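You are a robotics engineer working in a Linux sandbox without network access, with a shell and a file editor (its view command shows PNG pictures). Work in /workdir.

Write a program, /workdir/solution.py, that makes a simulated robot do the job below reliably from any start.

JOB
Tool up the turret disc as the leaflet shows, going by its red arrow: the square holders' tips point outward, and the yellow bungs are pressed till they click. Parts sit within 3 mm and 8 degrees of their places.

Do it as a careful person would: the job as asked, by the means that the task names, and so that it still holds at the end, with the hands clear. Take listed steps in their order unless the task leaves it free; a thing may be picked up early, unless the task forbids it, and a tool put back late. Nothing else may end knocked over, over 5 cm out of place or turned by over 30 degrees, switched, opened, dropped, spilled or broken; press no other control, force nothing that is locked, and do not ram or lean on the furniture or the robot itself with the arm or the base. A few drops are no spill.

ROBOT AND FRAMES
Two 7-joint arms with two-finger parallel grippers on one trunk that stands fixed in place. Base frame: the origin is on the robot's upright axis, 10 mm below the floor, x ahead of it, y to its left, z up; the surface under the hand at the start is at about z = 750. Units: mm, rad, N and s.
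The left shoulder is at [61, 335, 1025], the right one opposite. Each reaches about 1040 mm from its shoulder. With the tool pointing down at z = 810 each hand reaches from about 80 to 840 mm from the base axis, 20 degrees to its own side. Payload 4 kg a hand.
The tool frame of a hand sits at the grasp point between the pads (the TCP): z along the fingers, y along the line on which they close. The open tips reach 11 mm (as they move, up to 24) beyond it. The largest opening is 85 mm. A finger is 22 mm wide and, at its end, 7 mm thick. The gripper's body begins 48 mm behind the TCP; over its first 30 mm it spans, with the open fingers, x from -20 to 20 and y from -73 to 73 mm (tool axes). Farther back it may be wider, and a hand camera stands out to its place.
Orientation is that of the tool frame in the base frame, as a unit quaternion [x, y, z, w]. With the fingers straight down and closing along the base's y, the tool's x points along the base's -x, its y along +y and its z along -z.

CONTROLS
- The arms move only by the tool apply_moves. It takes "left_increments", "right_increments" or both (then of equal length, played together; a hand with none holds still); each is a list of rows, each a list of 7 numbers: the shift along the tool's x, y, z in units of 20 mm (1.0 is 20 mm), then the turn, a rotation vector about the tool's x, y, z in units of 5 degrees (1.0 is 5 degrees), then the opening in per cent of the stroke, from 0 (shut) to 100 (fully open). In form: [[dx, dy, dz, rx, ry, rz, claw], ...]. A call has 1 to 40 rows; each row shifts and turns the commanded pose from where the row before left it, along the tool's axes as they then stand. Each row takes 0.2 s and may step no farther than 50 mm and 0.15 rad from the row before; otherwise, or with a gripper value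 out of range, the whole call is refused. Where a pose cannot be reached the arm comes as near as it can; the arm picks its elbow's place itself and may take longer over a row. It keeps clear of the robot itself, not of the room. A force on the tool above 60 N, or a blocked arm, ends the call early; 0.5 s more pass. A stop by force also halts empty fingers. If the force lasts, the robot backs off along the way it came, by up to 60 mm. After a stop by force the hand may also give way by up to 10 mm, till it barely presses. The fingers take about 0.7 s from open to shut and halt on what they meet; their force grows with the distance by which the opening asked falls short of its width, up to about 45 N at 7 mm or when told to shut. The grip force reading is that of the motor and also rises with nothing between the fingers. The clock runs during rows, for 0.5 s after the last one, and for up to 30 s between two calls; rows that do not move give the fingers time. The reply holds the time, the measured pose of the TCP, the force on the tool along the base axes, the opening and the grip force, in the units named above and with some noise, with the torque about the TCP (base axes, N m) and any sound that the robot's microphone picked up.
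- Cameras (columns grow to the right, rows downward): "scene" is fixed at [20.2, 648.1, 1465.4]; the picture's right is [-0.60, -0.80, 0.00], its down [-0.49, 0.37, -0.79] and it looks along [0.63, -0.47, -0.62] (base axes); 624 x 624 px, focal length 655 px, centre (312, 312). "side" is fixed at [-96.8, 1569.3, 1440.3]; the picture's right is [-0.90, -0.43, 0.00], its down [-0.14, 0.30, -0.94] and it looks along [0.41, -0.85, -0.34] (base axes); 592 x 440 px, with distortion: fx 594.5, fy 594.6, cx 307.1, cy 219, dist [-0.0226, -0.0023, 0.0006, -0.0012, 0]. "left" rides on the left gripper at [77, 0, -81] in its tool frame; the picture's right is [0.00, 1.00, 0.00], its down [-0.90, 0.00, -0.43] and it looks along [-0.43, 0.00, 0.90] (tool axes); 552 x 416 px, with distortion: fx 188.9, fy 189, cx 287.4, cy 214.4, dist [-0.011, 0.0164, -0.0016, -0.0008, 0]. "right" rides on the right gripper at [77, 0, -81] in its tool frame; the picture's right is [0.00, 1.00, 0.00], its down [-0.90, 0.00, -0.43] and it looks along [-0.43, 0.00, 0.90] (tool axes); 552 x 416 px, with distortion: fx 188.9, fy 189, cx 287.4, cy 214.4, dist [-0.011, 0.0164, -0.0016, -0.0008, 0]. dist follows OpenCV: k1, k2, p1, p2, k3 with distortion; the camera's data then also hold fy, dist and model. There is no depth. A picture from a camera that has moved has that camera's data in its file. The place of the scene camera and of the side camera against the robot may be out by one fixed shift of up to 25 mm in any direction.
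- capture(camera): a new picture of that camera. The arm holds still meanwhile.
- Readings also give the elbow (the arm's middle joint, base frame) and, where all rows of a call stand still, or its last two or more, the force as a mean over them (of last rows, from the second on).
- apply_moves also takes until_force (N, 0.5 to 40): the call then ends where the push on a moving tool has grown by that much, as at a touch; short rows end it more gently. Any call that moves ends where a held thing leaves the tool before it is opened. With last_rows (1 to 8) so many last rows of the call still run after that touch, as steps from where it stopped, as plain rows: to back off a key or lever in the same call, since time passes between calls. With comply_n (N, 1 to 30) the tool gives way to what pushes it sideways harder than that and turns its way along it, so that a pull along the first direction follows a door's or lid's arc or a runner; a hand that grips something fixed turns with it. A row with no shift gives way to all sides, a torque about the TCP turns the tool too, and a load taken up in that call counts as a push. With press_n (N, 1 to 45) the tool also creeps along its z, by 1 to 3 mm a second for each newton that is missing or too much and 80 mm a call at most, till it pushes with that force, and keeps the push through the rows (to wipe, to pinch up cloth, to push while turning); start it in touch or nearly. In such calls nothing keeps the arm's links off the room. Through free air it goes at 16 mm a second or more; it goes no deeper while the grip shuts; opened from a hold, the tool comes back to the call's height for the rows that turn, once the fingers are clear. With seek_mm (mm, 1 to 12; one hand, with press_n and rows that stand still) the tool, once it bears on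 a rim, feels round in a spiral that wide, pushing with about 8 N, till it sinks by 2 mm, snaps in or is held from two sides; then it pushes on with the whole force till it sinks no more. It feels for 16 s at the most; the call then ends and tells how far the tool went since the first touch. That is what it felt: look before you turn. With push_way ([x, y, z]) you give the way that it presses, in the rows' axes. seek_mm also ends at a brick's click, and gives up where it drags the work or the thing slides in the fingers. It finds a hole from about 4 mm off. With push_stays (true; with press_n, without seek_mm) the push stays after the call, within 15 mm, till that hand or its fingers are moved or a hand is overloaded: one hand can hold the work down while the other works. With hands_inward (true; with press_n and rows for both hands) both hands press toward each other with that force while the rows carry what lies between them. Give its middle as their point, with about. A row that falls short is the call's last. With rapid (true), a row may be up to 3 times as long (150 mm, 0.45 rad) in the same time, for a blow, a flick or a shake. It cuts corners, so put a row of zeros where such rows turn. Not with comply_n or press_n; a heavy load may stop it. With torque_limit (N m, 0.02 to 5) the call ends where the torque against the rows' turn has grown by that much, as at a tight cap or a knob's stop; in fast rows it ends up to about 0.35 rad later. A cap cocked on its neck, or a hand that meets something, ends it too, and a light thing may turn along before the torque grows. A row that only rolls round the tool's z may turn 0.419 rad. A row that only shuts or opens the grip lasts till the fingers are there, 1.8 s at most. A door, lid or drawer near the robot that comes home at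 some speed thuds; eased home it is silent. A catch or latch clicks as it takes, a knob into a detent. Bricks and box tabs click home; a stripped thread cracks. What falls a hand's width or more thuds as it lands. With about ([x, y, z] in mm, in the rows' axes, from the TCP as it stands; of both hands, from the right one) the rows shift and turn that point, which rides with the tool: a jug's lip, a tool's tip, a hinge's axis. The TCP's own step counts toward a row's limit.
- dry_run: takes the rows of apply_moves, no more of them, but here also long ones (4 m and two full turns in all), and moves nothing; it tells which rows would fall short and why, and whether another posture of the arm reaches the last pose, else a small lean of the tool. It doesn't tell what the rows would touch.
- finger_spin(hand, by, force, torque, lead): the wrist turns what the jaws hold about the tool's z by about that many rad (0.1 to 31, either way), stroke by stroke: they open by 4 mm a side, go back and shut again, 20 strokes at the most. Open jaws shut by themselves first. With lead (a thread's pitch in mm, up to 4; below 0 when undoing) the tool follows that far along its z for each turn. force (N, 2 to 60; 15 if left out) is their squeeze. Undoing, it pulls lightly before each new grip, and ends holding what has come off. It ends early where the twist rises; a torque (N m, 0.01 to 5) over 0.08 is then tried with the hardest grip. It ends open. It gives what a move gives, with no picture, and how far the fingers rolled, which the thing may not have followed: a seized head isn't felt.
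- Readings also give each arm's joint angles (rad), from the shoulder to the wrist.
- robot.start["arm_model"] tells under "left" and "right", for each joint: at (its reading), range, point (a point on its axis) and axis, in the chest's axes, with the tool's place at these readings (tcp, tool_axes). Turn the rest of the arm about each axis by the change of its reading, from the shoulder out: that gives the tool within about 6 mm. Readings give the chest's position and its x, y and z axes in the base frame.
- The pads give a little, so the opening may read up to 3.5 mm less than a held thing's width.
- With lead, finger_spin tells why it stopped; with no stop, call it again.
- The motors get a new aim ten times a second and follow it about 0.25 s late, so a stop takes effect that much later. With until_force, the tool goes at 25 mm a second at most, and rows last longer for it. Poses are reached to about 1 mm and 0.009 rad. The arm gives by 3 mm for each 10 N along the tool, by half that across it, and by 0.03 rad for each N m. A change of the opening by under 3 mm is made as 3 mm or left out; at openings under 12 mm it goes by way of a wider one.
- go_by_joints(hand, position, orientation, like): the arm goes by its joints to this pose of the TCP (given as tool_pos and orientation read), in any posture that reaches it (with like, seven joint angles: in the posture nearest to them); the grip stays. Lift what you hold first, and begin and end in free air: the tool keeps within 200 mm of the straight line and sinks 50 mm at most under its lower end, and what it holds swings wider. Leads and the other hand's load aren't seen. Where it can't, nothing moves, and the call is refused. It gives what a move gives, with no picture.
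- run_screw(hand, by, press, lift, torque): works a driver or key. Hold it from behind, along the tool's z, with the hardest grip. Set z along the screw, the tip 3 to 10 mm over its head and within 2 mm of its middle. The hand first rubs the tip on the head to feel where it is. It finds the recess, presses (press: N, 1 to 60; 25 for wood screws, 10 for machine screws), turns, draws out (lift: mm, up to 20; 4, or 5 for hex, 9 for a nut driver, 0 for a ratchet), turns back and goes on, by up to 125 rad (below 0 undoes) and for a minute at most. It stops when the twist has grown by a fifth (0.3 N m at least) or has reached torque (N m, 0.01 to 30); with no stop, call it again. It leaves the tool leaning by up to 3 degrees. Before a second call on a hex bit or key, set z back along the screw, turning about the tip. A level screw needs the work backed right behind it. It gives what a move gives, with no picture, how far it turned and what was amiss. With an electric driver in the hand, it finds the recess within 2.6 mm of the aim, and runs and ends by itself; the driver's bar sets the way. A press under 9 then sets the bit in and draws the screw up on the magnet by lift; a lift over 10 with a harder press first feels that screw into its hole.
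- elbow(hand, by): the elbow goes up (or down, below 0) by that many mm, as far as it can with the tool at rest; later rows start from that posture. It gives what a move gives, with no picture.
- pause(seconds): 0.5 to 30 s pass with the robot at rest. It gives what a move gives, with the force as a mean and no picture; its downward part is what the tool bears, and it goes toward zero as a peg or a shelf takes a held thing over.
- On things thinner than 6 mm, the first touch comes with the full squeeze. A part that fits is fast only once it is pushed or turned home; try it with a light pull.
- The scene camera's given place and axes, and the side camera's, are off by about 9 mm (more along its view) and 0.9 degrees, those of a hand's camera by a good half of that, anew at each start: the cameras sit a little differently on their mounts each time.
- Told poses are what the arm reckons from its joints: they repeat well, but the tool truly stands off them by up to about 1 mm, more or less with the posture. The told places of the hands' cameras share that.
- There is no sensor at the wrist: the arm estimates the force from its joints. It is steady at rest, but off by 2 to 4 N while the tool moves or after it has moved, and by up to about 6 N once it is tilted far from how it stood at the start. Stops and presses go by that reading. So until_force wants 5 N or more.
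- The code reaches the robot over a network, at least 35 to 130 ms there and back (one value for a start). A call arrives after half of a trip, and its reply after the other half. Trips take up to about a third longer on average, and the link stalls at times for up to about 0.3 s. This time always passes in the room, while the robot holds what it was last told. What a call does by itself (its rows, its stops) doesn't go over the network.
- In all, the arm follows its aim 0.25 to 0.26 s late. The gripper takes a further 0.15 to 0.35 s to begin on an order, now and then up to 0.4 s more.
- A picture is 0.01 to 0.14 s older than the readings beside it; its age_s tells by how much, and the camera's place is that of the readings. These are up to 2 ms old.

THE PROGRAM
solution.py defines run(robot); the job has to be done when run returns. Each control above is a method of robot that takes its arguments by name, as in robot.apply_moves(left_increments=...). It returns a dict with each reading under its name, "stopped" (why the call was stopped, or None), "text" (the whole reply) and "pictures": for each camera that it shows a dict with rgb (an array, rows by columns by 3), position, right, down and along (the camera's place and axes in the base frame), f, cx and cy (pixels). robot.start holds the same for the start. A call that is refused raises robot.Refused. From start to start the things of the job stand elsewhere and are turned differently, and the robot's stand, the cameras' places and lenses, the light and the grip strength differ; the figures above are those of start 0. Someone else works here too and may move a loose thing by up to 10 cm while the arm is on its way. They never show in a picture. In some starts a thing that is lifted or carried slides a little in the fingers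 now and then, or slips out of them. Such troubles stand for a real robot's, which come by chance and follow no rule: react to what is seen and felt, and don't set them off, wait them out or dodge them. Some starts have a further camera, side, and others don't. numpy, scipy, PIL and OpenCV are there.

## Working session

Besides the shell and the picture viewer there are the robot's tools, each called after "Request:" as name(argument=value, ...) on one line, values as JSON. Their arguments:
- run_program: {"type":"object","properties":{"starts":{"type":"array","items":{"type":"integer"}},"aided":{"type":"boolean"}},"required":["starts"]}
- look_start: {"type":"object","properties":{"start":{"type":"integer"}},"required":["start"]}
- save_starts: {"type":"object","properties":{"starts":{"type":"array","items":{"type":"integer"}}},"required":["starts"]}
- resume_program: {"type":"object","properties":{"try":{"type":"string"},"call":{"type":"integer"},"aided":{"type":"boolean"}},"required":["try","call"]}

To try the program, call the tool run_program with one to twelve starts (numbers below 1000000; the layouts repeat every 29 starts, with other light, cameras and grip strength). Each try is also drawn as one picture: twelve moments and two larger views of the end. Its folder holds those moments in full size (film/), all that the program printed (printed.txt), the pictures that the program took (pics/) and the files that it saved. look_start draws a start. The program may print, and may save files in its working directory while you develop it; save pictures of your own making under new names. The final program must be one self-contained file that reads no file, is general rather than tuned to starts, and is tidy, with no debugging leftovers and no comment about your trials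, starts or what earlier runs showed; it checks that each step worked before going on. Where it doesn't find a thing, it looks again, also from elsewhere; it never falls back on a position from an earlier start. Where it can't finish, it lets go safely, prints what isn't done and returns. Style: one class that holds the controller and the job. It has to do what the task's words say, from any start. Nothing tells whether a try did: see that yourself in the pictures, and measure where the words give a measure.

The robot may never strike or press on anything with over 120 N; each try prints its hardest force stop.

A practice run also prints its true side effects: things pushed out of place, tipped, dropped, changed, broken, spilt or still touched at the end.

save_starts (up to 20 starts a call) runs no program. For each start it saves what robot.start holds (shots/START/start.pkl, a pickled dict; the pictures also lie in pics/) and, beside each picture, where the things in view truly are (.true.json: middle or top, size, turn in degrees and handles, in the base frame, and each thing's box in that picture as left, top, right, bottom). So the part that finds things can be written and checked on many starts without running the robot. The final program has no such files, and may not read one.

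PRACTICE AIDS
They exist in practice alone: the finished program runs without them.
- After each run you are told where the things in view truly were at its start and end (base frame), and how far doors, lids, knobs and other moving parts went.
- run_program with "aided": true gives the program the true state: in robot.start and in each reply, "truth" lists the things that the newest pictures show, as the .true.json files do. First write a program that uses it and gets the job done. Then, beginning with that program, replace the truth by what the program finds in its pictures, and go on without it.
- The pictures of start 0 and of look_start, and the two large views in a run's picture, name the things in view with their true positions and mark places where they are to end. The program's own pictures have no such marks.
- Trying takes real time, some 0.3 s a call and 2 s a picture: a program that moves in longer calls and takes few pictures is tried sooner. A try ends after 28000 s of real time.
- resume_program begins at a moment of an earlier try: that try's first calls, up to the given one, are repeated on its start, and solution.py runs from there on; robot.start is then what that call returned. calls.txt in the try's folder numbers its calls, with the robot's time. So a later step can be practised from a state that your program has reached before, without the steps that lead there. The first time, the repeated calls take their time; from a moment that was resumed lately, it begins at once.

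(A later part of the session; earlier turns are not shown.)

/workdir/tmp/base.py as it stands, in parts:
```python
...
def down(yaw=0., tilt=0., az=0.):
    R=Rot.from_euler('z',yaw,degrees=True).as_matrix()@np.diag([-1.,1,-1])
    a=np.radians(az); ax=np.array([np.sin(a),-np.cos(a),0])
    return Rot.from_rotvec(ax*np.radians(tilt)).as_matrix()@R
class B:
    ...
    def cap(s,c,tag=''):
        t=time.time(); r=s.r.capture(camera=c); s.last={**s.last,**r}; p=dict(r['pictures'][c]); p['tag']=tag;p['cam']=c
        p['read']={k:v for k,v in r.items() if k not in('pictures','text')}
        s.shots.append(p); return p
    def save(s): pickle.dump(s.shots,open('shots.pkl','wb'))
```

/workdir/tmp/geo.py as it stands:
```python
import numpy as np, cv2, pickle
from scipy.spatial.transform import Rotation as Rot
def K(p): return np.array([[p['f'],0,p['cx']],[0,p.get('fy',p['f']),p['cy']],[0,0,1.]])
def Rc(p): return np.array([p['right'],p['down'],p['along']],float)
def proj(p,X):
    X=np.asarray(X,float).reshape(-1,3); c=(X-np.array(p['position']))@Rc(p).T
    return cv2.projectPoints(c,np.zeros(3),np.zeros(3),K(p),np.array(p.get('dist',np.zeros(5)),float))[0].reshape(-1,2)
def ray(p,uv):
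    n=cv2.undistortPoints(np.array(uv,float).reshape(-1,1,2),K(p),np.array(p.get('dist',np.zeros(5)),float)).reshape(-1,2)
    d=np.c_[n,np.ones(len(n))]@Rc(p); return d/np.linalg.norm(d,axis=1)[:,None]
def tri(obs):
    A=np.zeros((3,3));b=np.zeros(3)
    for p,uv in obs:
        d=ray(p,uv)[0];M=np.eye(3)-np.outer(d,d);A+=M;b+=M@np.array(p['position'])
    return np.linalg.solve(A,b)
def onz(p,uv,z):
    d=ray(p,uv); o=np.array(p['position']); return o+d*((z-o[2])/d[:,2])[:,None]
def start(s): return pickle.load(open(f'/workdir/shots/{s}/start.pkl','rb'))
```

View /workdir/tmp/a.png

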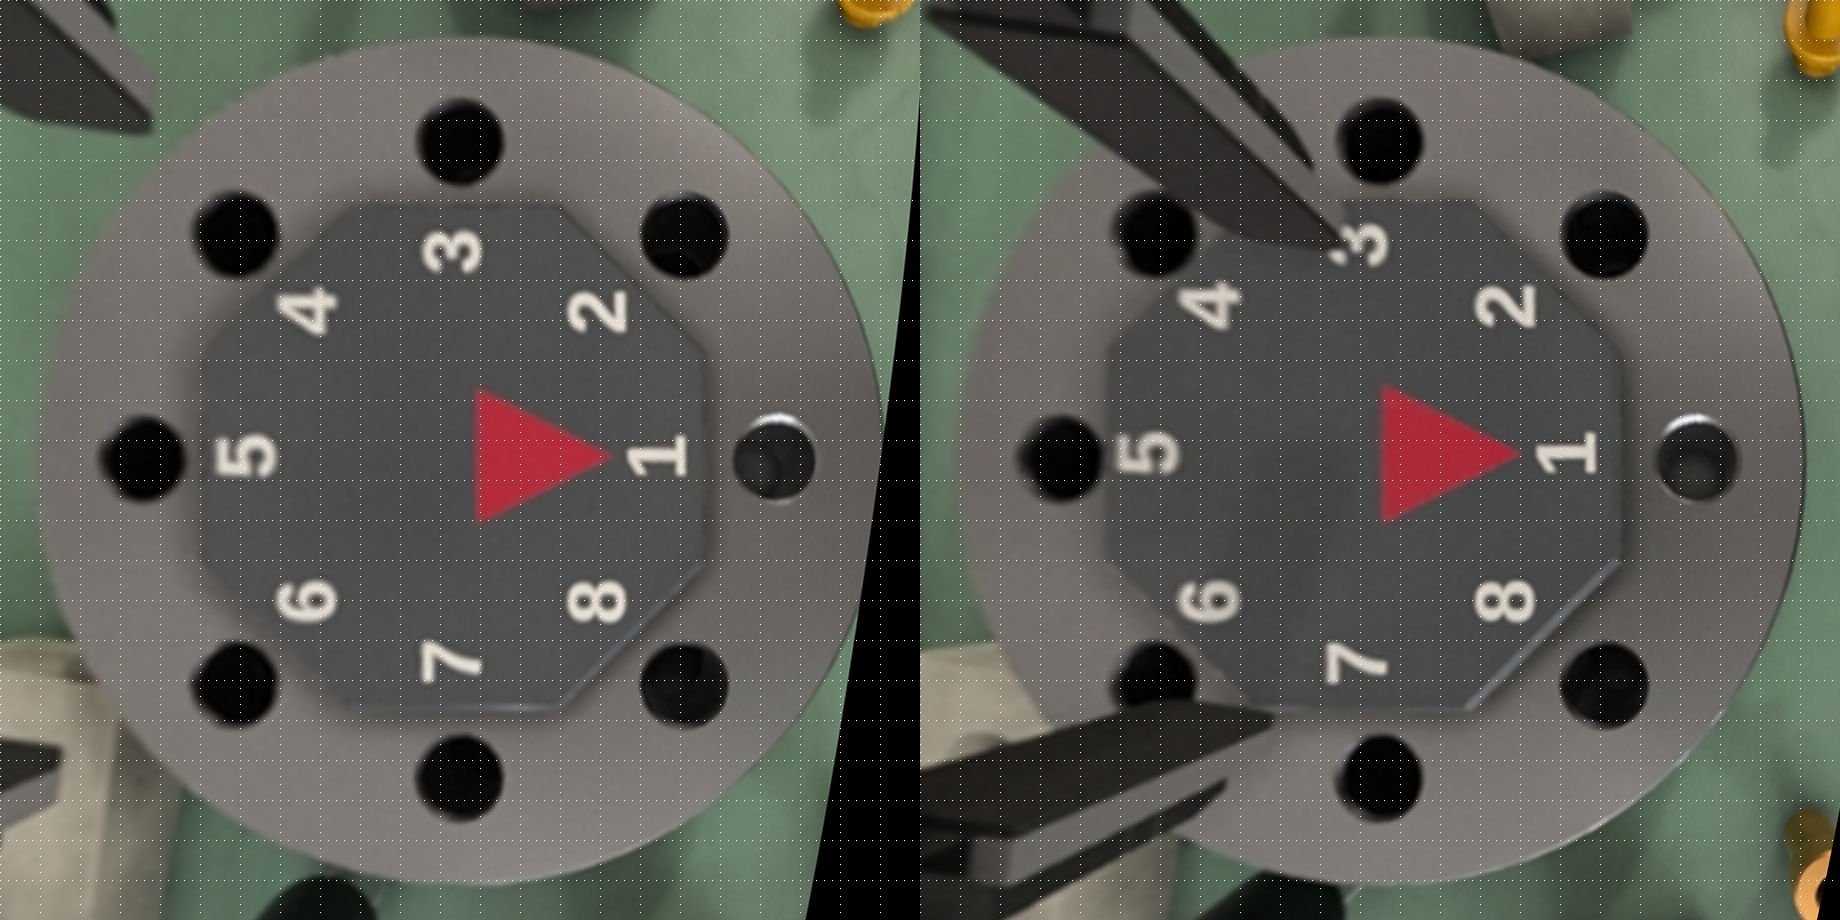

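```bash
cd /workdir; cat >> tmp/base.py <<'E'
    def still(s,h,n=2,g=None,**k):
        if g is not None: s.grip[h]=g
        s.last=s.r.apply_moves(**{h+'_increments':[[0,0,0,0,0,0,s.grip[h]]]*n},**k); return s.last
    def show(s,h,tag=''):
        r=s.last; print(tag,r['t'],r[h+'_tool_pos'],r[h+'_orientation'],'F',r[h+'_ft_force'],'T',r[h+'_torque'],'w',r[h+'_gripper_width'],r[h+'_finger_force'],'q',r[h+'_joint angles'],r['stopped'],{k:v for k,v in r.items() if not k.startswith(('left','right','chest')) and k not in('text','pictures','t','stopped','truth')})
    def gs(s,h,p,R,step=40,g=None,n=2,**k):
        rows=s.rows(h,p,R,step,g); rows+=[[0,0,0,0,0,0,s.grip[h]]]*n
        s.last=s.r.apply_moves(**{h+'_increments':rows},**k); return s.last
def look(pos,target,up=(0,0,1)):
    "tool pose whose camera sits at pos and looks at target; fingers are on the 'up' side"
    a=np.array(target,float)-pos; a/=np.linalg.norm(a); d=np.array(up,float)-a*np.dot(up,a); d/=np.linalg.norm(d); r=np.cross(d,a)
    C=np.array([[0,1,0],[-.9026,0,-.4304],[-.4304,0,.9026]]); R=np.array([r,d,a]).T@C
    R=Rot.from_matrix(R).as_matrix()
    return np.array(pos)-R@[77,0,-81],R
E
cat tmp/base.py > solution.py; cat >> solution.py <<'E'
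def run(robot):
    b=B(robot); h='right'
    b.gs(h,[560,100,1000-0],down()) if False else None
    b.gs(h,[500,-100,950],down(),n=0); b.show(h,'arrive')
    for i in range(4): b.still(h,1); b.show(h,'zero')
    for i in range(6):
        b.last=robot.apply_moves(right_increments=[[0.01,0,0,0,0,0,100]]); b.show(h,'x0.2')
    for i in range(4):
        b.last=robot.apply_moves(right_increments=[[0,0.05,0,0,0,0,100]]); b.show(h,'y1')
    for i in range(4):
        b.last=robot.apply_moves(right_increments=[[0,0,0,0.04,0,0,100]]); b.show(h,'rx0.2deg')
    for i in range(4):
        b.gs(h,[520,-120,950],down(),n=2); b.show(h,'servo')
    b.last=robot.pause(seconds=1); b.show(h,'pause')
    b.last=robot.elbow(hand=h,by=200); b.show(h,'elbow'); print(b.last['right_elbow'])
    R=down(180); 
    b.last=robot.go_by_joints(hand=h,position=[520,-120,1000],orientation=list(Rot.from_matrix(R).as_quat()),like=[0,0.4,0,1.3,0,1.5,-0.3]); b.show(h,'joints'); print(b.last['text'])
    b.last=robot.go_by_joints(hand=h,position=[520,-120,1000],orientation=list(Rot.from_matrix(down(20)).as_quat()),like=[-.4,0.4,0,1.3,0,1.5,2.3]); b.show(h,'joints')
    b.gs('left',[400,450,1000],down(20))
    for p,R in [([640,150,900],down(30)),([620,180,870],down(90)),([600,150,880],down(150)),([600,160,880],down(60,20,30)),([620,180,880],down(60,20,120)),([620,180,880],down(60,20,-60))]:
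        b.gs(h,p,R,n=4); b.cap(h,'disc')
    b.gs(h,[500,-100,950],down(20))
    parts=[('bung',(540,-241),750,777),('cs',(556,-126),750,824),('sleeve',(643,-275),750,784),('drill',(619,-25),755,854),('reamer',(659,-127),755,865)]
    for name,(x,y),z0,z1 in parts:
        R=down(0); g=50
        b.gs(h,[x,y,920],R,g=g); b.gs(h,[x,y,z1+40],R); b.cap(h,name+' pre')
        z=z1+6 if name in('bung','sleeve') else z1-5
        b.gs(h,[x,y,z],R,step=15); b.cap(h,name+' open')
        b.still(h,5,g=0); b.show(h,name+' grip'); b.cap(h,name+' shut')
        b.gs(h,[x,y,950],R); b.show(h,name+' lift'); b.cap(h,name+' lift')
        b.gs(h,[500,0,1000],down(90)); b.show(h,name+' show')
        zc=1000-(z-(z0+z1)/2)
        # look along the closed hand's x from its far side
        dist=max(90,(z1-z0)*1.0)+45
        p,Q=look(np.array([500,dist,zc]),[500,0,zc-dist*0.35],up=(0,0,-1))
        if name=='bung':
            b.gs('left',p+[0,120,0],down(90)); 
        b.gs('left',p+[0,60,0],Q); b.gs('left',p,Q,n=3); b.show('left','looker'); b.cap('left',name+' side')
        if name=='bung': b.cap('scene'); b.cap('side')
        b.gs('left',p+[0,120,0],Q)
        b.gs(h,[x,y,950],R); b.gs(h,[x,y,z+35],R); b.gs(h,[x,y,z-2],R,step=5,until_force=6,n=0); b.show(h,name+' down')
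        b.still(h,5,g=g); b.gs(h,[x,y,920],R)
    b.save()
E
```

```text
(no output)
```

Request:
run_program(starts=[0])

```text
start 0: the program ran to its end; ended at 204 s after 139 calls; force stops 0; side effects: tu red is still touched; picture: runs/005_start0/film.png
truly, at the start (base frame, mm): roughing holder middle [499.0, 425.0, 787.0], turned -164.0 degrees; finishing holder middle [416.0, 370.0, 779.0], turned 176.0 degrees; round holder middle [671.0, 566.0, 780.0], turned 60.0 degrees; reducing sleeve middle [477.0, 284.0, 767.0], turned 85.0 degrees; coated drill middle [619.0, -25.0, 805.0], turned -68.0 degrees; round holder middle [747.0, 349.0, 788.0], turned -91.0 degrees; reducing sleeve middle [643.0, -275.0, 767.0], turned -24.0 degrees; countersink middle [556.0, -126.0, 787.0], turned -69.0 degrees; round holder middle [649.0, 316.0, 780.0], turned 20.0 degrees; reducing sleeve middle [849.0, -109.0, 767.0], turned -147.0 degrees; reamer middle [659.0, -127.0, 810.0], turned -68.0 degrees; station bung middle [515.0, -14.0, 763.0], turned -77.0 degrees; station bung middle [512.0, -71.0, 763.0], turned -71.0 degrees; station bung middle [540.0, -241.0, 763.0], turned -155.0 degrees; drill block middle [639.0, -76.0, 765.0], turned -68.0 degrees; short nylon block middle [520.0, 395.0, 769.0], turned -74.0 degrees
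truly, at the end (base frame, mm): 
.526] F [1.5, 2.3, -5.0] T [-0.61, -0.26, -0.18] w 85.1 0.0 q [-0.363, 1.258, -0.452, 1.787, -1.309, 1.29, 2.916] None {}
sleeve down 148.1 [643.0, -274.9, 788.0] [0.001, 1.0, -0.001, 0.0] F [0.6, 0.5, 0.5] T [-0.16, 0.25, 0.42] w 0.0 36.3 q [-0.419, 1.41, -1.494, 1.267, 1.396, 1.548, 2.299] None {}
drill grip 159.8 [619.0, -25.1, 849.7] [0.002, 1.0, 0.001, 0.001] F [-0.5, -0.6, 1.2] T [0.16, 0.01, 0.26] w 12.0 44.8 q [0.101, 1.326, -1.475, 0.956, 1.316, 1.632, 2.084] None {}
drill lift 161.6 [619.0, -25.4, 949.4] [0.002, 1.0, -0.002, -0.001] F [-0.5, -1.0, -1.1] T [0.03, -0.03, 0.07] w 12.0 44.7 q [0.168, 1.206, -1.529, 0.77, 1.285, 1.805, 2.175] None {}
drill show 164.6 [522.9, -5.3, 989.2] [-0.585, 0.811, 0.0, 0.001] F [0.9, -1.0, -0.5] T [0.35, -0.05, 0.1] w 12.0 44.8 q [0.175, 1.288, -1.972, 1.084, 1.494, 2.049, 3.056] None {}
looker 167.4 [499.5, 54.6, 886.3] [0.474, -0.473, 0.525, 0.526] F [0.3, 2.8, -3.8] T [-0.53, -0.08, -0.07] w 85.1 0.0 q [-0.384, 1.312, -0.452, 1.759, -1.269, 1.283, 2.929] None {'the left forearm leant on something, up to 19 N': '', 'stops so far': 1}
drill down 175.6 [619.6, -24.6, 849.6] [0.0, 1.0, 0.0, -0.003] F [-0.3, -0.7, 4.9] T [-0.1, 0.06, 0.31] w 12.0 44.8 q [0.11, 1.339, -1.499, 0.937, 1.337, 1.653, 2.093] None {'stops so far': 1}
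reamer grip 186.3 [659.4, -127.4, 859.9] [0.0, 1.0, -0.001, 0.002] F [0.0, -1.1, 1.7] T [0.03, -0.03, 0.27] w 15.6 45.0 q [-0.075, 1.325, -1.517, 0.967, 1.342, 1.665, 2.244] None {'stops so far': 1}
reamer lift 187.9 [659.2, -126.6, 950.1] [0.0, 1.0, -0.001, -0.004] F [0.3, 0.6, -0.4] T [-0.13, 0.05, 0.17] w 15.6 44.7 q [-0.012, 1.211, -1.552, 0.784, 1.293, 1.815, 2.339] None {'stops so far': 1}
reamer show 190.7 [530.8, -26.6, 988.4] [-0.579, 0.815, 0.002, 0.003] F [0.8, -0.8, -0.1] T [0.0, 0.17, 0.14] w 15.6 45.2 q [0.122, 1.293, -1.984, 1.115, 1.487, 2.051, 3.06] None {'stops so far': 1}
looker 193.7 [500.9, 67.3, 884.3] [0.473, -0.471, 0.527, 0.525] F [0.6, 3.7, -3.6] T [-0.43, -0.03, 0.05] w 85.1 0.0 q [-0.407, 1.318, -0.443, 1.751, -1.246, 1.299, 2.92] None {'the left forearm leant on something, up to 34 N': '', 'hardest press of base, trunk or arm so far': '33 N', 'stops so far': 1}
reamer down 201.0 [658.6, -127.3, 860.0] [-0.001, 1.0, 0.001, -0.002] F [0.5, -0.8, 2.6] T [0.15, 0.16, 0.25] w 15.6 45.1 q [-0.075, 1.332, -1.529, 0.96, 1.347, 1.674, 2.25] None {'the left forearm leant on something, up to 6 N': '', 'hardest press of base, trunk or arm so far': '33 N', 'stops so far': 2}
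```

```bash
cd /workdir; head -75 runs/005_start0/printed.txt | grep -v "^right_\|^left_\|^chest" | sed 's/ T \[[^]]*\]//' | cut -c1-210; python3 -c "
import pickle,cv2,numpy as np
S=pickle.load(open('runs/005_start0/shots.pkl','rb'))
print([(i,s['tag']) for i,s in enumerate(S)])
ids=[i for i,s in enumerate(S) if s['tag'].split(' ')[-1] in('open','lift','side')]
ims=[S[i]['rgb'][60:360,150:430,::-1] for i in ids]
cv2.imwrite('tmp/a.png',np.vstack([np.hstack(ims[k::3]) for k in range(3)]))
"
```

```text
arrive 1.4 [499.8, -100.2, 950.0] [0.0, 1.0, 0.0, -0.001] F [0.2, -0.5, -0.2] w 85.1 0.0 q [0.223, 0.564, -0.419, 1.461, 0.239, 1.168, 2.464] None {}
zero 2.2 [499.6, -100.1, 950.2] [0.0, 1.0, 0.0, 0.0] F [0.2, -0.6, -0.3] w 85.1 0.0 q [0.223, 0.562, -0.419, 1.463, 0.239, 1.166, 2.463] None {}
zero 3.0 [499.6, -100.0, 950.3] [0.0, 1.0, 0.0, 0.0] F [0.2, -0.4, -0.4] w 85.1 0.0 q [0.223, 0.562, -0.419, 1.463, 0.239, 1.166, 2.463] None {}
zero 3.8 [499.6, -100.0, 950.2] [0.0, 1.0, 0.0, 0.0] F [0.2, -0.5, -0.3] w 85.1 0.1 q [0.223, 0.562, -0.419, 1.463, 0.239, 1.166, 2.463] None {}
zero 4.5 [499.6, -100.1, 950.3] [0.0, 1.0, 0.0, 0.0] F [0.2, -0.5, -0.2] w 85.1 0.2 q [0.223, 0.562, -0.419, 1.463, 0.239, 1.166, 2.463] None {}
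x0.2 5.3 [499.6, -100.1, 950.3] [0.0, 1.0, 0.0, 0.0] F [0.2, -0.4, -0.3] w 85.1 0.1 q [0.223, 0.562, -0.419, 1.463, 0.239, 1.166, 2.463] None {}
x0.2 6.1 [499.6, -100.1, 950.3] [0.0, 1.0, 0.0, 0.0] F [0.1, -0.6, -0.3] w 85.1 0.0 q [0.223, 0.562, -0.419, 1.463, 0.239, 1.166, 2.463] None {}
x0.2 6.9 [499.6, -100.1, 950.3] [0.0, 1.0, 0.0, 0.0] F [0.3, -0.6, -0.4] w 85.1 0.0 q [0.223, 0.562, -0.419, 1.463, 0.239, 1.166, 2.463] None {}
x0.2 7.7 [499.6, -100.1, 950.3] [0.0, 1.0, 0.0, 0.0] F [0.2, -0.6, -0.3] w 85.1 0.0 q [0.223, 0.562, -0.419, 1.463, 0.239, 1.166, 2.463] None {}
x0.2 8.4 [499.6, -100.0, 950.3] [0.0, 1.0, 0.0, 0.0] F [0.4, -0.5, -0.2] w 85.1 0.0 q [0.223, 0.562, -0.419, 1.463, 0.239, 1.166, 2.463] None {}
x0.2 9.2 [498.6, -100.1, 950.4] [0.0, 1.0, 0.0, 0.001] F [0.5, -0.5, -0.2] w 85.1 0.0 q [0.222, 0.56, -0.419, 1.468, 0.237, 1.162, 2.463] None {}
y1 10.0 [498.6, -98.7, 950.0] [0.0, 1.0, 0.0, 0.0] F [0.7, -0.7, 0.0] w 85.1 0.1 q [0.225, 0.562, -0.419, 1.464, 0.239, 1.166, 2.459] None {}
y1 10.8 [499.3, -98.1, 950.0] [0.0, 1.0, 0.0, 0.0] F [0.4, -0.4, 0.2] w 85.1 0.0 q [0.227, 0.564, -0.419, 1.461, 0.239, 1.166, 2.459] None {}
y1 11.6 [498.5, -97.1, 949.7] [0.0, 1.0, 0.0, 0.0] F [1.0, -0.3, 0.0] w 85.1 0.1 q [0.229, 0.564, -0.419, 1.463, 0.239, 1.166, 2.457] None {}
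y1 12.4 [498.7, -95.4, 950.4] [0.0, 1.0, 0.0, 0.0] F [0.6, -0.9, 0.3] w 85.1 0.1 q [0.232, 0.565, -0.419, 1.459, 0.239, 1.168, 2.454] None {}
rx0.2deg 13.1 [498.7, -95.5, 950.3] [0.0, 1.0, 0.0, 0.0] F [0.7, -0.9, 0.3] w 85.1 0.2 q [0.232, 0.565, -0.419, 1.459, 0.239, 1.168, 2.454] None {}
rx0.2deg 13.9 [498.7, -95.5, 950.3] [0.0, 1.0, 0.0, 0.0] F [0.6, -0.8, 0.3] w 85.1 0.0 q [0.232, 0.565, -0.419, 1.459, 0.239, 1.168, 2.454] None {}
rx0.2deg 14.7 [498.8, -95.4, 950.4] [0.001, 1.0, -0.006, 0.001] F [0.9, -0.3, 0.7] w 85.1 0.2 q [0.243, 0.567, -0.414, 1.454, 0.25, 1.176, 2.445] None {}
rx0.2deg 15.5 [498.7, -95.4, 950.3] [0.0, 1.0, -0.006, 0.001] F [1.1, -0.3, 0.7] w 85.1 0.0 q [0.243, 0.567, -0.414, 1.454, 0.25, 1.176, 2.445] None {}
servo 16.7 [520.0, -120.8, 949.6] [-0.001, 1.0, 0.0, 0.0] F [-0.1, -0.3, 1.3] w 85.1 0.0 q [0.175, 0.583, -0.417, 1.429, 0.244, 1.18, 2.52] None {}
servo 17.8 [520.5, -120.0, 949.8] [-0.001, 1.0, 0.0, 0.001] F [0.0, -0.1, 1.2] w 85.1 0.1 q [0.176, 0.585, -0.417, 1.426, 0.244, 1.182, 2.519] None {}
servo 19.0 [519.5, -119.4, 951.2] [-0.001, 1.0, 0.0, 0.001] F [-0.2, -0.5, 0.7] w 85.1 0.0 q [0.176, 0.581, -0.417, 1.428, 0.244, 1.183, 2.517] None {}
servo 20.2 [519.9, -120.6, 949.6] [0.003, 1.0, -0.003, -0.002] F [-0.3, 0.1, 0.4] w 85.1 0.0 q [0.182, 0.586, -0.414, 1.421, 0.246, 1.19, 2.51] None {}
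pause 21.8 [519.9, -120.6, 949.6] [0.003, 1.0, -0.003, -0.002] F [-0.2, 0.3, 0.6] w 85.1 0.1 q [0.182, 0.588, -0.414, 1.421, 0.246, 1.19, 2.51] None {}
elbow 23.0 [519.8, -120.6, 949.6] [0.003, 1.0, -0.003, -0.002] F [-0.1, 0.2, 0.6] w 85.1 0.1 q [0.293, 0.562, -0.22, 1.426, 0.131, 1.175, 2.602] None {}
[275.1, -271.0, 1382.0]
joints 32.9 [520.2, -120.4, 1000.4] [1.0, 0.002, 0.0, -0.002] F [-0.3, -0.6, -0.5] w 85.1 0.1 q [0.265, 0.518, -0.264, 1.332, 0.131, 1.306, -0.525] None {}
t: 32.9
joints 43.3 [520.2, -119.9, 1000.0] [-0.172, 0.985, -0.001, 0.0] F [0.3, 0.2, 0.7] w 85.1 0.0 q [0.11, 0.567, -0.552, 1.321, 0.295, 1.333, 2.827] None {}
bung grip 71.0 [540.3, -241.1, 783.7] [0.001, 1.0, -0.001, 0.0] F [0.8, 0.5, 1.1] w 29.7 44.8 q [-0.482, 1.393, -1.529, 1.665, 1.398, 1.513, 1.965] None {}
bung lift 73.1 [539.3, -240.5, 950.5] [0.001, 1.0, -0.001, 0.0] F [0.1, 0.6, -2.0] w 29.7 45.0 q [-0.468, 1.148, -1.707, 1.477, 1.157, 1.735, 2.068] None {}
bung show 76.0 [504.7, -37.5, 991.2] [-0.615, 0.789, 0.001, 0.001] F [0.9, -1.0, 0.7] w 29.7 44.5 q [0.082, 1.283, -1.988, 1.229, 1.415, 2.046, 3.056] None {}
looker 84.0 [500.4, 46.3, 912.9] [0.471, -0.473, 0.528, 0.525] F [0.2, 3.5, -4.5] w 85.1 0.1 q [-0.354, 1.246, -0.44, 1.791, -1.319, 1.306, 2.922] None {}
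bung down 93.1 [540.2, -240.7, 783.9] [0.001, 1.0, -0.002, 0.0] F [-0.2, 0.4, 2.0] w 29.7 45.1 q [-0.478, 1.351, -1.475, 1.665, 1.361, 1.461, 1.974] stopped in row 8 (right hand): the force on the tool changed 
cs grip 103.8 [557.0, -125.9, 819.0] [0.0, 1.0, 0.002, -0.001] F [-0.2, 0.9, 1.8] w 22.3 44.6 q [-0.206, 1.3, -1.468, 1.454, 1.286, 1.501, 1.918] None {}
cs lift 105.7 [555.6, -125.8, 949.9] [0.0, 1.0, -0.002, -0.003] F [0.7, -0.8, -2.1] w 22.3 44.9 q [-0.176, 1.121, -1.576, 1.281, 1.136, 1.703, 2.007] None {}
cs show 108.8 [507.7, -19.9, 991.3] [-0.61, 0.792, -0.002, 0.002] F [0.0, -0.5, -0.9] w 22.3 44.5 q [0.131, 1.281, -1.977, 1.176, 1.443, 2.049, 3.058] None {}
looker 111.9 [500.2, 46.2, 900.7] [0.47, -0.474, 0.528, 0.526] F [0.3, 1.6, -4.9] w 85.1 0.1 q [-0.363, 1.281, -0.452, 1.772, -1.299, 1.292, 2.929] None {}
cs down 120.8 [555.4, -125.6, 819.1] [-0.001, 1.0, 0.001, 0.0] F [-1.5, -0.5, 1.6] w 22.3 45.5 q [-0.202, 1.264, -1.417, 1.459, 1.246, 1.457, 1.927] stopped in row 8 (right hand): the force on the tool changed 
sleeve grip 132.1 [642.7, -274.8, 789.9] [-0.001, 1.0, 0.001, 0.002] F [-0.6, -0.8, 1.1] w 26.5 44.6 q [-0.419, 1.349, -1.398, 1.271, 1.307, 1.471, 2.323] None {}
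sleeve lift 133.8 [643.0, -274.7, 950.9] [-0.002, 1.0, 0.002, 0.002] F [0.7, 0.2, 0.0] w 0.0 36.5 q [-0.375, 1.143, -1.518, 1.066, 1.169, 1.724, 2.431] stopped in row 6 (right hand): the held thing left the too
sleeve show 136.7 [528.4, -56.1, 988.6] [-0.582, 0.813, 0.0, 0.002] F [0.8, -0.7, 0.1] w 0.0 36.4 q [0.047, 1.29, -1.984, 1.19, 1.443, 2.047, 3.056] None {}
looker 139.7 [499.9, 46.2, 909.2] [0.473, -0.472, 0.525, 0.526] F [1.5, 2.3, -5.0] w 85.1 0.0 q [-0.363, 1.258, -0.452, 1.787, -1.309, 1.29, 2.916] None {}
sleeve down 148.1 [643.0, -274.9, 788.0] [0.001, 1.0, -0.001, 0.0] F [0.6, 0.5, 0.5] w 0.0 36.3 q [-0.419, 1.41, -1.494, 1.267, 1.396, 1.548, 2.299] None {}
drill grip 159.8 [619.0, -25.1, 849.7] [0.002, 1.0, 0.001, 0.001] F [-0.5, -0.6, 1.2] w 12.0 44.8 q [0.101, 1.326, -1.475, 0.956, 1.316, 1.632, 2.084] None {}
drill lift 161.6 [619.0, -25.4, 949.4] [0.002, 1.0, -0.002, -0.001] F [-0.5, -1.0, -1.1] w 12.0 44.7 q [0.168, 1.206, -1.529, 0.77, 1.285, 1.805, 2.175] None {}
drill show 164.6 [522.9, -5.3, 989.2] [-0.585, 0.811, 0.0, 0.001] F [0.9, -1.0, -0.5] w 12.0 44.8 q [0.175, 1.288, -1.972, 1.084, 1.494, 2.049, 3.056] None {}
looker 167.4 [499.5, 54.6, 886.3] [0.474, -0.473, 0.525, 0.526] F [0.3, 2.8, -3.8] w 85.1 0.0 q [-0.384, 1.312, -0.452, 1.759, -1.269, 1.283, 2.929] None {'the left forearm leant on something, up to 19 N': '', 
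drill down 175.6 [619.6, -24.6, 849.6] [0.0, 1.0, 0.0, -0.003] F [-0.3, -0.7, 4.9] w 12.0 44.8 q [0.11, 1.339, -1.499, 0.937, 1.337, 1.653, 2.093] None {'stops so far': 1}
reamer grip 186.3 [659.4, -127.4, 859.9] [0.0, 1.0, -0.001, 0.002] F [0.0, -1.1, 1.7] w 15.6 45.0 q [-0.075, 1.325, -1.517, 0.967, 1.342, 1.665, 2.244] None {'stops so far': 1}
reamer lift 187.9 [659.2, -126.6, 950.1] [0.0, 1.0, -0.001, -0.004] F [0.3, 0.6, -0.4] w 15.6 44.7 q [-0.012, 1.211, -1.552, 0.784, 1.293, 1.815, 2.339] None {'stops so far': 1}
reamer show 190.7 [530.8, -26.6, 988.4] [-0.579, 0.815, 0.002, 0.003] F [0.8, -0.8, -0.1] w 15.6 45.2 q [0.122, 1.293, -1.984, 1.115, 1.487, 2.051, 3.06] None {'stops so far': 1}
looker 193.7 [500.9, 67.3, 884.3] [0.473, -0.471, 0.527, 0.525] F [0.6, 3.7, -3.6] w 85.1 0.0 q [-0.407, 1.318, -0.443, 1.751, -1.246, 1.299, 2.92] None {'the left forearm leant on something, up to 34 N': '', '
reamer down 201.0 [658.6, -127.3, 860.0] [-0.001, 1.0, 0.001, -0.002] F [0.5, -0.8, 2.6] w 15.6 45.1 q [-0.075, 1.332, -1.529, 0.96, 1.347, 1.674, 2.25] None {'the left forearm leant on something, up to 6 N': '
[(0, 'disc'), (1, 'disc'), (2, 'disc'), (3, 'disc'), (4, 'disc'), (5, 'disc'), (6, 'bung pre'), (7, 'bung open'), (8, 'bung shut'), (9, 'bung lift'), (10, 'bung side'), (11, ''), (12, ''), (13, 'cs pre'), (14, 'cs open'), (15, 'cs shut'), (16, 'cs lift'), (17, 'cs side'), (18, 'sleeve pre'), (19, 'sleeve open'), (20, 'sleeve shut'), (21, 'sleeve lift'), (22, 'sleeve side'), (23, 'drill pre'), (24, 'drill open'), (25, 'drill shut'), (26, 'drill lift'), (27, 'drill side'), (28, 'reamer pre'), (29, 'reamer open'), (30, 'reamer shut'), (31, 'reamer lift'), (32, 'reamer side')]
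```

View /workdir/tmp/a.png

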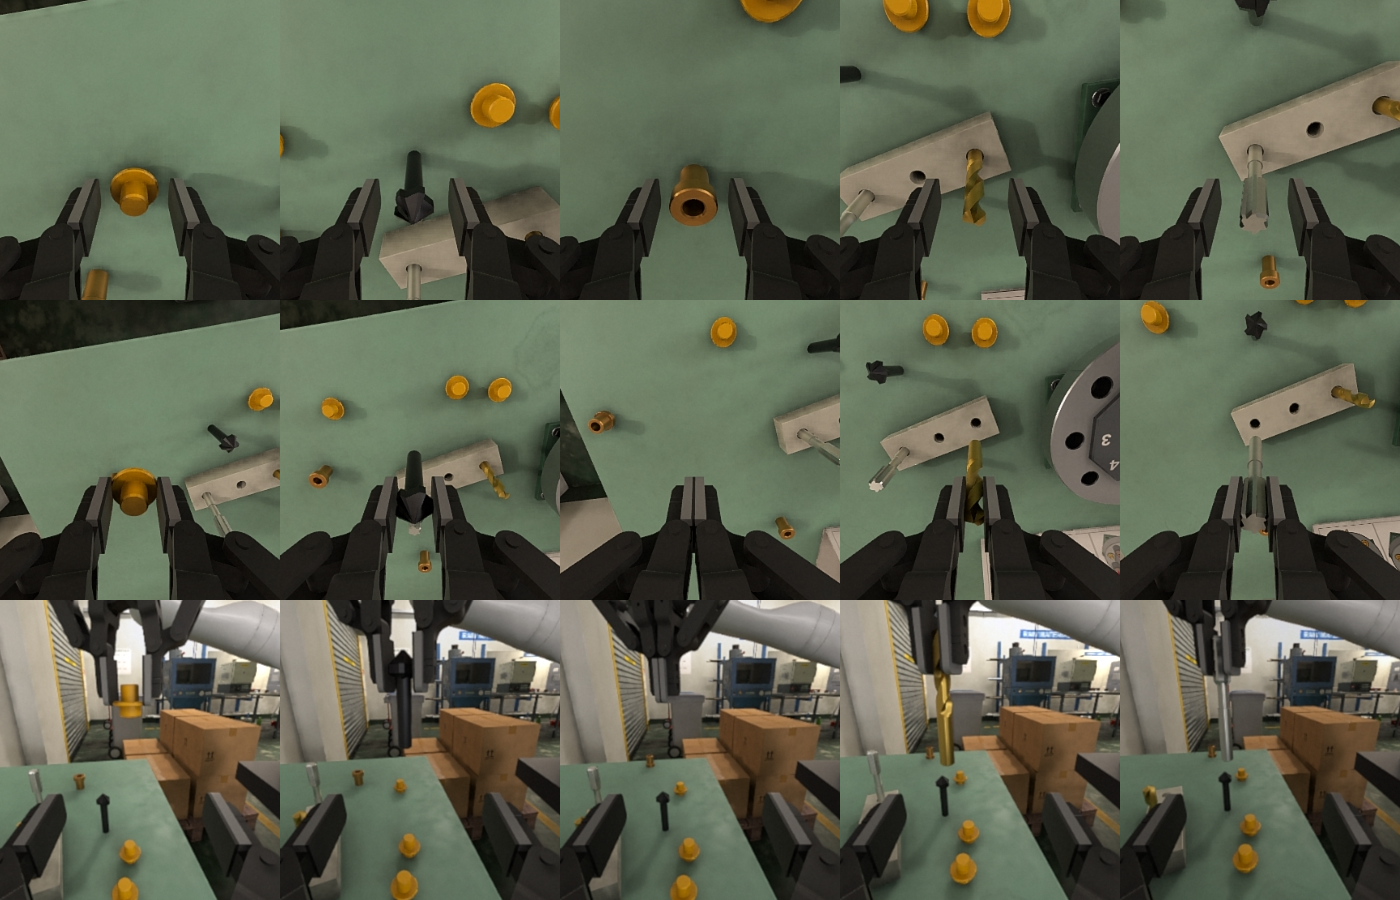

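```bash
cd /workdir; cat >> tmp/geo.py <<'E'
def corr(p,c):
    R=Rc(p); q=dict(p); R2=Rot.from_rotvec(c[3:6]).as_matrix()@R
    q['position']=np.array(p['position'])+c[:3]@R; q['right'],q['down'],q['along']=R2; return q
def billboard(q,x,y,z0,z1,w=25,k=6):
    d=np.array([x,y])-q['position'][:2]; d/=np.linalg.norm(d); t=np.array([d[1],-d[0]])
    a,z=np.meshgrid(np.arange(-w,w,1/k),np.arange(z1,z0,-1/k))
    P=np.c_[x+t[0]*a.ravel(),y+t[1]*a.ravel(),z.ravel()]
    u=proj(q,P).astype(np.float32).reshape(*a.shape,2);o=cv2.remap(np.ascontiguousarray(q['rgb'][:,:,::-1]),u,None,cv2.INTER_CUBIC)
    o=(255*(o/255.)**.7).astype(np.uint8)
    o[::5*k,::3]=255;o[::3,::5*k]=255
    return o
E
python3 -c "
import sys; sys.path.insert(0,'tmp')
from geo import *
cl=pickle.load(open('tmp/x.pkl','rb'))[7:]
S=pickle.load(open('runs/005_start0/shots.pkl','rb'))
S4=pickle.load(open('runs/004_start0/shots.pkl','rb'))
out=[]
for i,zg,z0 in [(10,783.7,750),(17,819,750),(27,849.7,754.5),(32,859.9,755)]:
    p=S[i]; t=p['read']['right_tool_pos']; print(t,p['position']); zb=t[2]-(zg-z0)
    out.append(billboard(corr(p,cl),t[0],t[1],zb-10,zb+120))
out.append(billboard(corr(S4[9],cl),849,-109,740,870)); print(S4[9]['position'])
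out.append(billboard(corr(S4[20],cl),671,566,740,870))
cv2.imwrite('tmp/a.png',np.hstack([o[:780] for o in out]))
"
```

```text
Traceback (most recent call last):
  File "<string>", line 9, in <module>
    p=S[i]; t=p['read']['right_tool_pos']; print(t,p['position']); zb=t[2]-(zg-z0)
              ~~~~~~~~~^^^^^^^^^^^^^^^^^^
KeyError: 'right_tool_pos'
```

View /workdir/tmp/a.png

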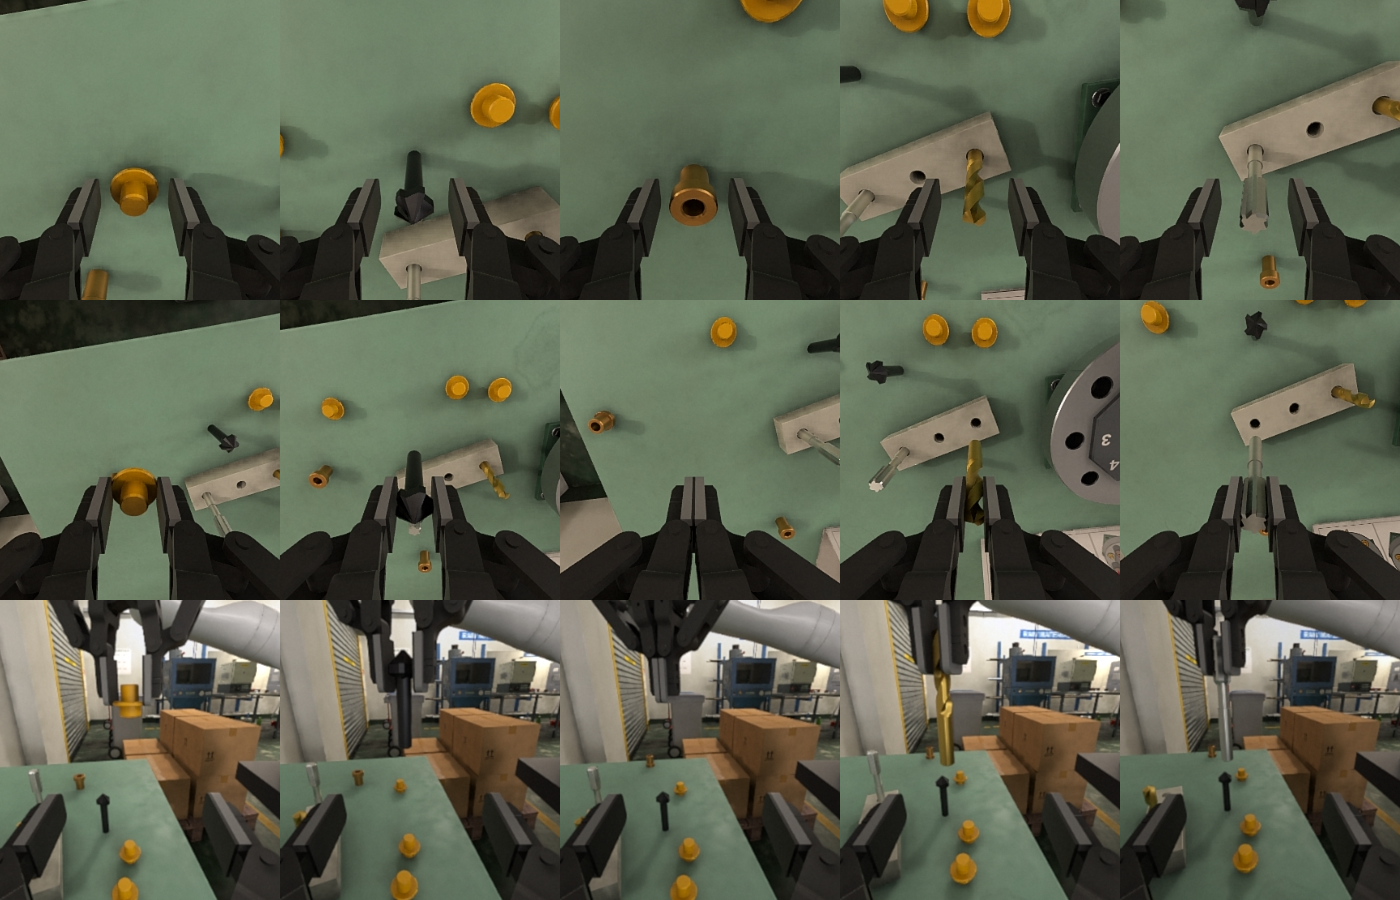

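```bash
cd /workdir; sed -i "s/p\['read'\]={k:v for k,v in r.items()/p['read']={k:v for k,v in s.last.items()/" tmp/base.py; python3 -c "
import sys; sys.path.insert(0,'tmp')
from geo import *
cl=pickle.load(open('tmp/x.pkl','rb'))[7:]
S=pickle.load(open('runs/005_start0/shots.pkl','rb'))
S4=pickle.load(open('runs/004_start0/shots.pkl','rb'))
out=[]
for i,zg,z0,t in [(10,783.7,750,[504.7, -37.5, 991.2]),(17,819,750,[507.7, -19.9, 991.3]),(27,849.7,754.5,[522.9, -5.3, 989.2]),(32,859.9,755,[530.8, -26.6, 988.4])]:
    p=S[i];  print(t,p['position']); zb=t[2]-(zg-z0)
    out.append(billboard(corr(p,cl),t[0],t[1],zb-10,zb+120))
out.append(billboard(corr(S4[9],cl),849,-109,740,870)); print(S4[9]['position'])
out.append(billboard(corr(S4[20],cl),671,566,740,870))
cv2.imwrite('tmp/a.png',np.hstack([o[:780] for o in out]))
" && echo ok
```

```text
[504.7, -37.5, 991.2] [500.2 135.7 980.2]
[507.7, -19.9, 991.3] [500.1 135.4 968. ]
[522.9, -5.3, 989.2] [500.  144.  953.9]
[530.8, -26.6, 988.4] [500.8 156.2 951.9]
[688.5  87.6 923.2]
ok
```

View /workdir/tmp/a.png

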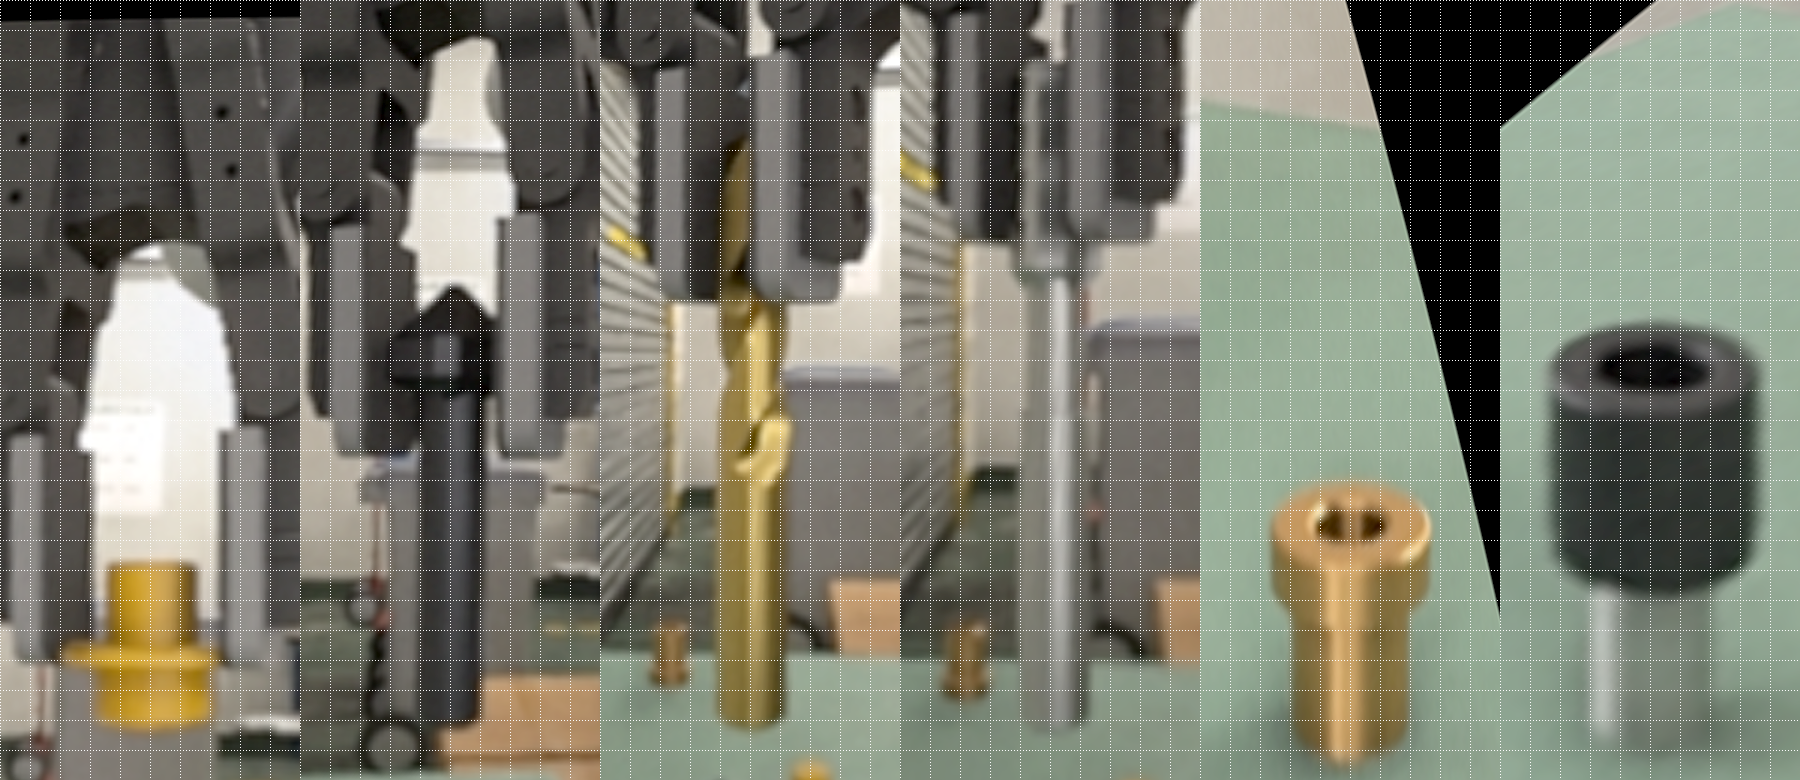

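```bash
cd /workdir; cat >> tmp/base.py <<'E'
class C(B):
    "tracks the commanded pose"
    def __init__(s,robot):
        B.__init__(s,robot); s.cmd={h:B.pose(s,h) for h in('left','right')}
    def pose(s,h): return s.cmd[h]
    def meas(s,h): return B.pose(s,h)
    def mv(s,h,p,R,step=40,g=None,n=2,tag=None,**k):
        rows=s.rows(h,p,R,step,g); rows+=[[0,0,0,0,0,0,s.grip[h]]]*n
        s.last=s.r.apply_moves(**{h+'_increments':rows},**k)
        q,Q=s.meas(h); e=q-p; w=Rot.from_matrix(Q@R.T).as_rotvec()
        s.cmd[h]=(q,Q) if s.last['stopped'] or 'press_n' in k else (np.array(p,float),R)
        r=s.last
        if tag: print(tag,'t',r['t'],'z',q[2],'err',np.round(e,1),np.round(w*1000),'F',r[h+'_ft_force'],'w',r[h+'_gripper_width'],(r['stopped'] or '')[:60],{k:v for k,v in r.items() if not k.startswith(('left','right','chest')) and k not in('text','pictures','t','stopped','truth')} or '')
        return r
    def turn(s,h,p,y0,y1):
        p0=s.cmd[h][0]; n=int(abs(y1-y0)//90)+1
        for i in range(1,n+1): s.mv(h,p0+(np.array(p)-p0)*i/n,down(y0+(y1-y0)*i/n))
E
cat tmp/base.py > solution.py; cat >> solution.py <<'E'
def run(robot):
    b=C(robot); h='left'
    b.turn('right',[330,-480,1080],0,-60)
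    D=np.array([619.05,171.13,815.4]); st=lambda k: D+80*np.array([np.cos(-3.004+(k-1)*np.pi/4),np.sin(-3.004+(k-1)*np.pi/4),0])
    b.turn(h,[500,200,1000],0,180); R=down(180)
    def pick(name,x,y,z,g,R):
        b.mv(h,[x,y,930],R,g=g); b.mv(h,[x,y,z+40],R,tag='pre'); b.cap(h,name+' pre'); b.mv(h,[x,y,z],R,step=15,tag='at'); b.cap(h,name+' open')
        b.mv(h,[x,y,z],R,g=0,n=4,tag=name+' grip'); b.cap(h,name+' shut'); b.mv(h,[x,y,950],R,tag='lift'); b.cap(h,name+' lift')
    def tests(name,P,zc,depth,offs,R):
        b.mv(h,[P[0],P[1],950],R)
        for o in offs:
            p=np.array([P[0]+o[0],P[1]+o[1],zc+5]); b.mv(h,p,R,step=20,tag=f'{name} hover {o}')
            if o==offs[0]: b.cap(h,name+' hover')
            b.mv(h,p-[0,0,5+depth+2],R,step=2.5,n=0,until_force=10,tag=f'   down, want {zc-depth:.1f}')
            q=b.meas(h)[0]; b.mv(h,[q[0],q[1],zc+5],R,step=10)
    def put(name,P,zc,depth,o,R,g,F=15):
        p=np.array([P[0]+o[0],P[1]+o[1],zc+2]); b.mv(h,p,R,step=20,tag=f'{name} hover {o}')
        b.mv(h,p,R,n=2,press_n=F,seek_mm=4,tag=f'   seek, want {zc-depth:.1f}'); print(b.last['text'].split('chest axes')[-1][60:]); b.cap(h,name+' in')
        q=b.meas(h)[0]; b.mv(h,q,R,n=4,g=g,tag='open'); b.mv(h,q+[0,0,40],R,step=10,tag='up'); b.cap(h,name+' after'); b.mv(h,[q[0],q[1],980],R)
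    pick('bung',515,-14,786.5,40,R)
    tests('bung',st(3),815.4+36.5,10,[(0,0),(1,0),(0,-1),(-2,0),(0,2)],R); put('bung',st(3),815.4+36.5,10,(0,0),R,30,F=35)
    pick('round',671,566,805,65,R)
    tests('round',st(7),815.4+55,26,[(0,0),(1,0),(-1,0),(0,1),(0,-1),(2,0),(-2,0),(0,2),(0,-2),(3,0)],R); put('round',st(7),815.4+55,26,(2.5,1),R,60)
    pick('sleeve',477,284,792,50,R)
    tests('sleeve',st(7),815.4+34+42,22,[(0,0),(1,0),(0,-1),(-2,0),(0,2)],R); put('sleeve',st(7),815.4+34+42,22,(0,0),R,50)
    pick('drill',619,-25,845,40,R)
    tests('drill',st(7),815.4+46+90.5,30,[(0,0),(1,0),(0,-1),(-2,0),(0,2)],R); put('drill',st(7),815.4+46+90.5,30,(0,0),R,40)
    b.mv(h,[450,300,1050],R); b.cap(h); b.cap('scene'); b.cap('side')
    b.save()
E
```

```text
(no output)
```

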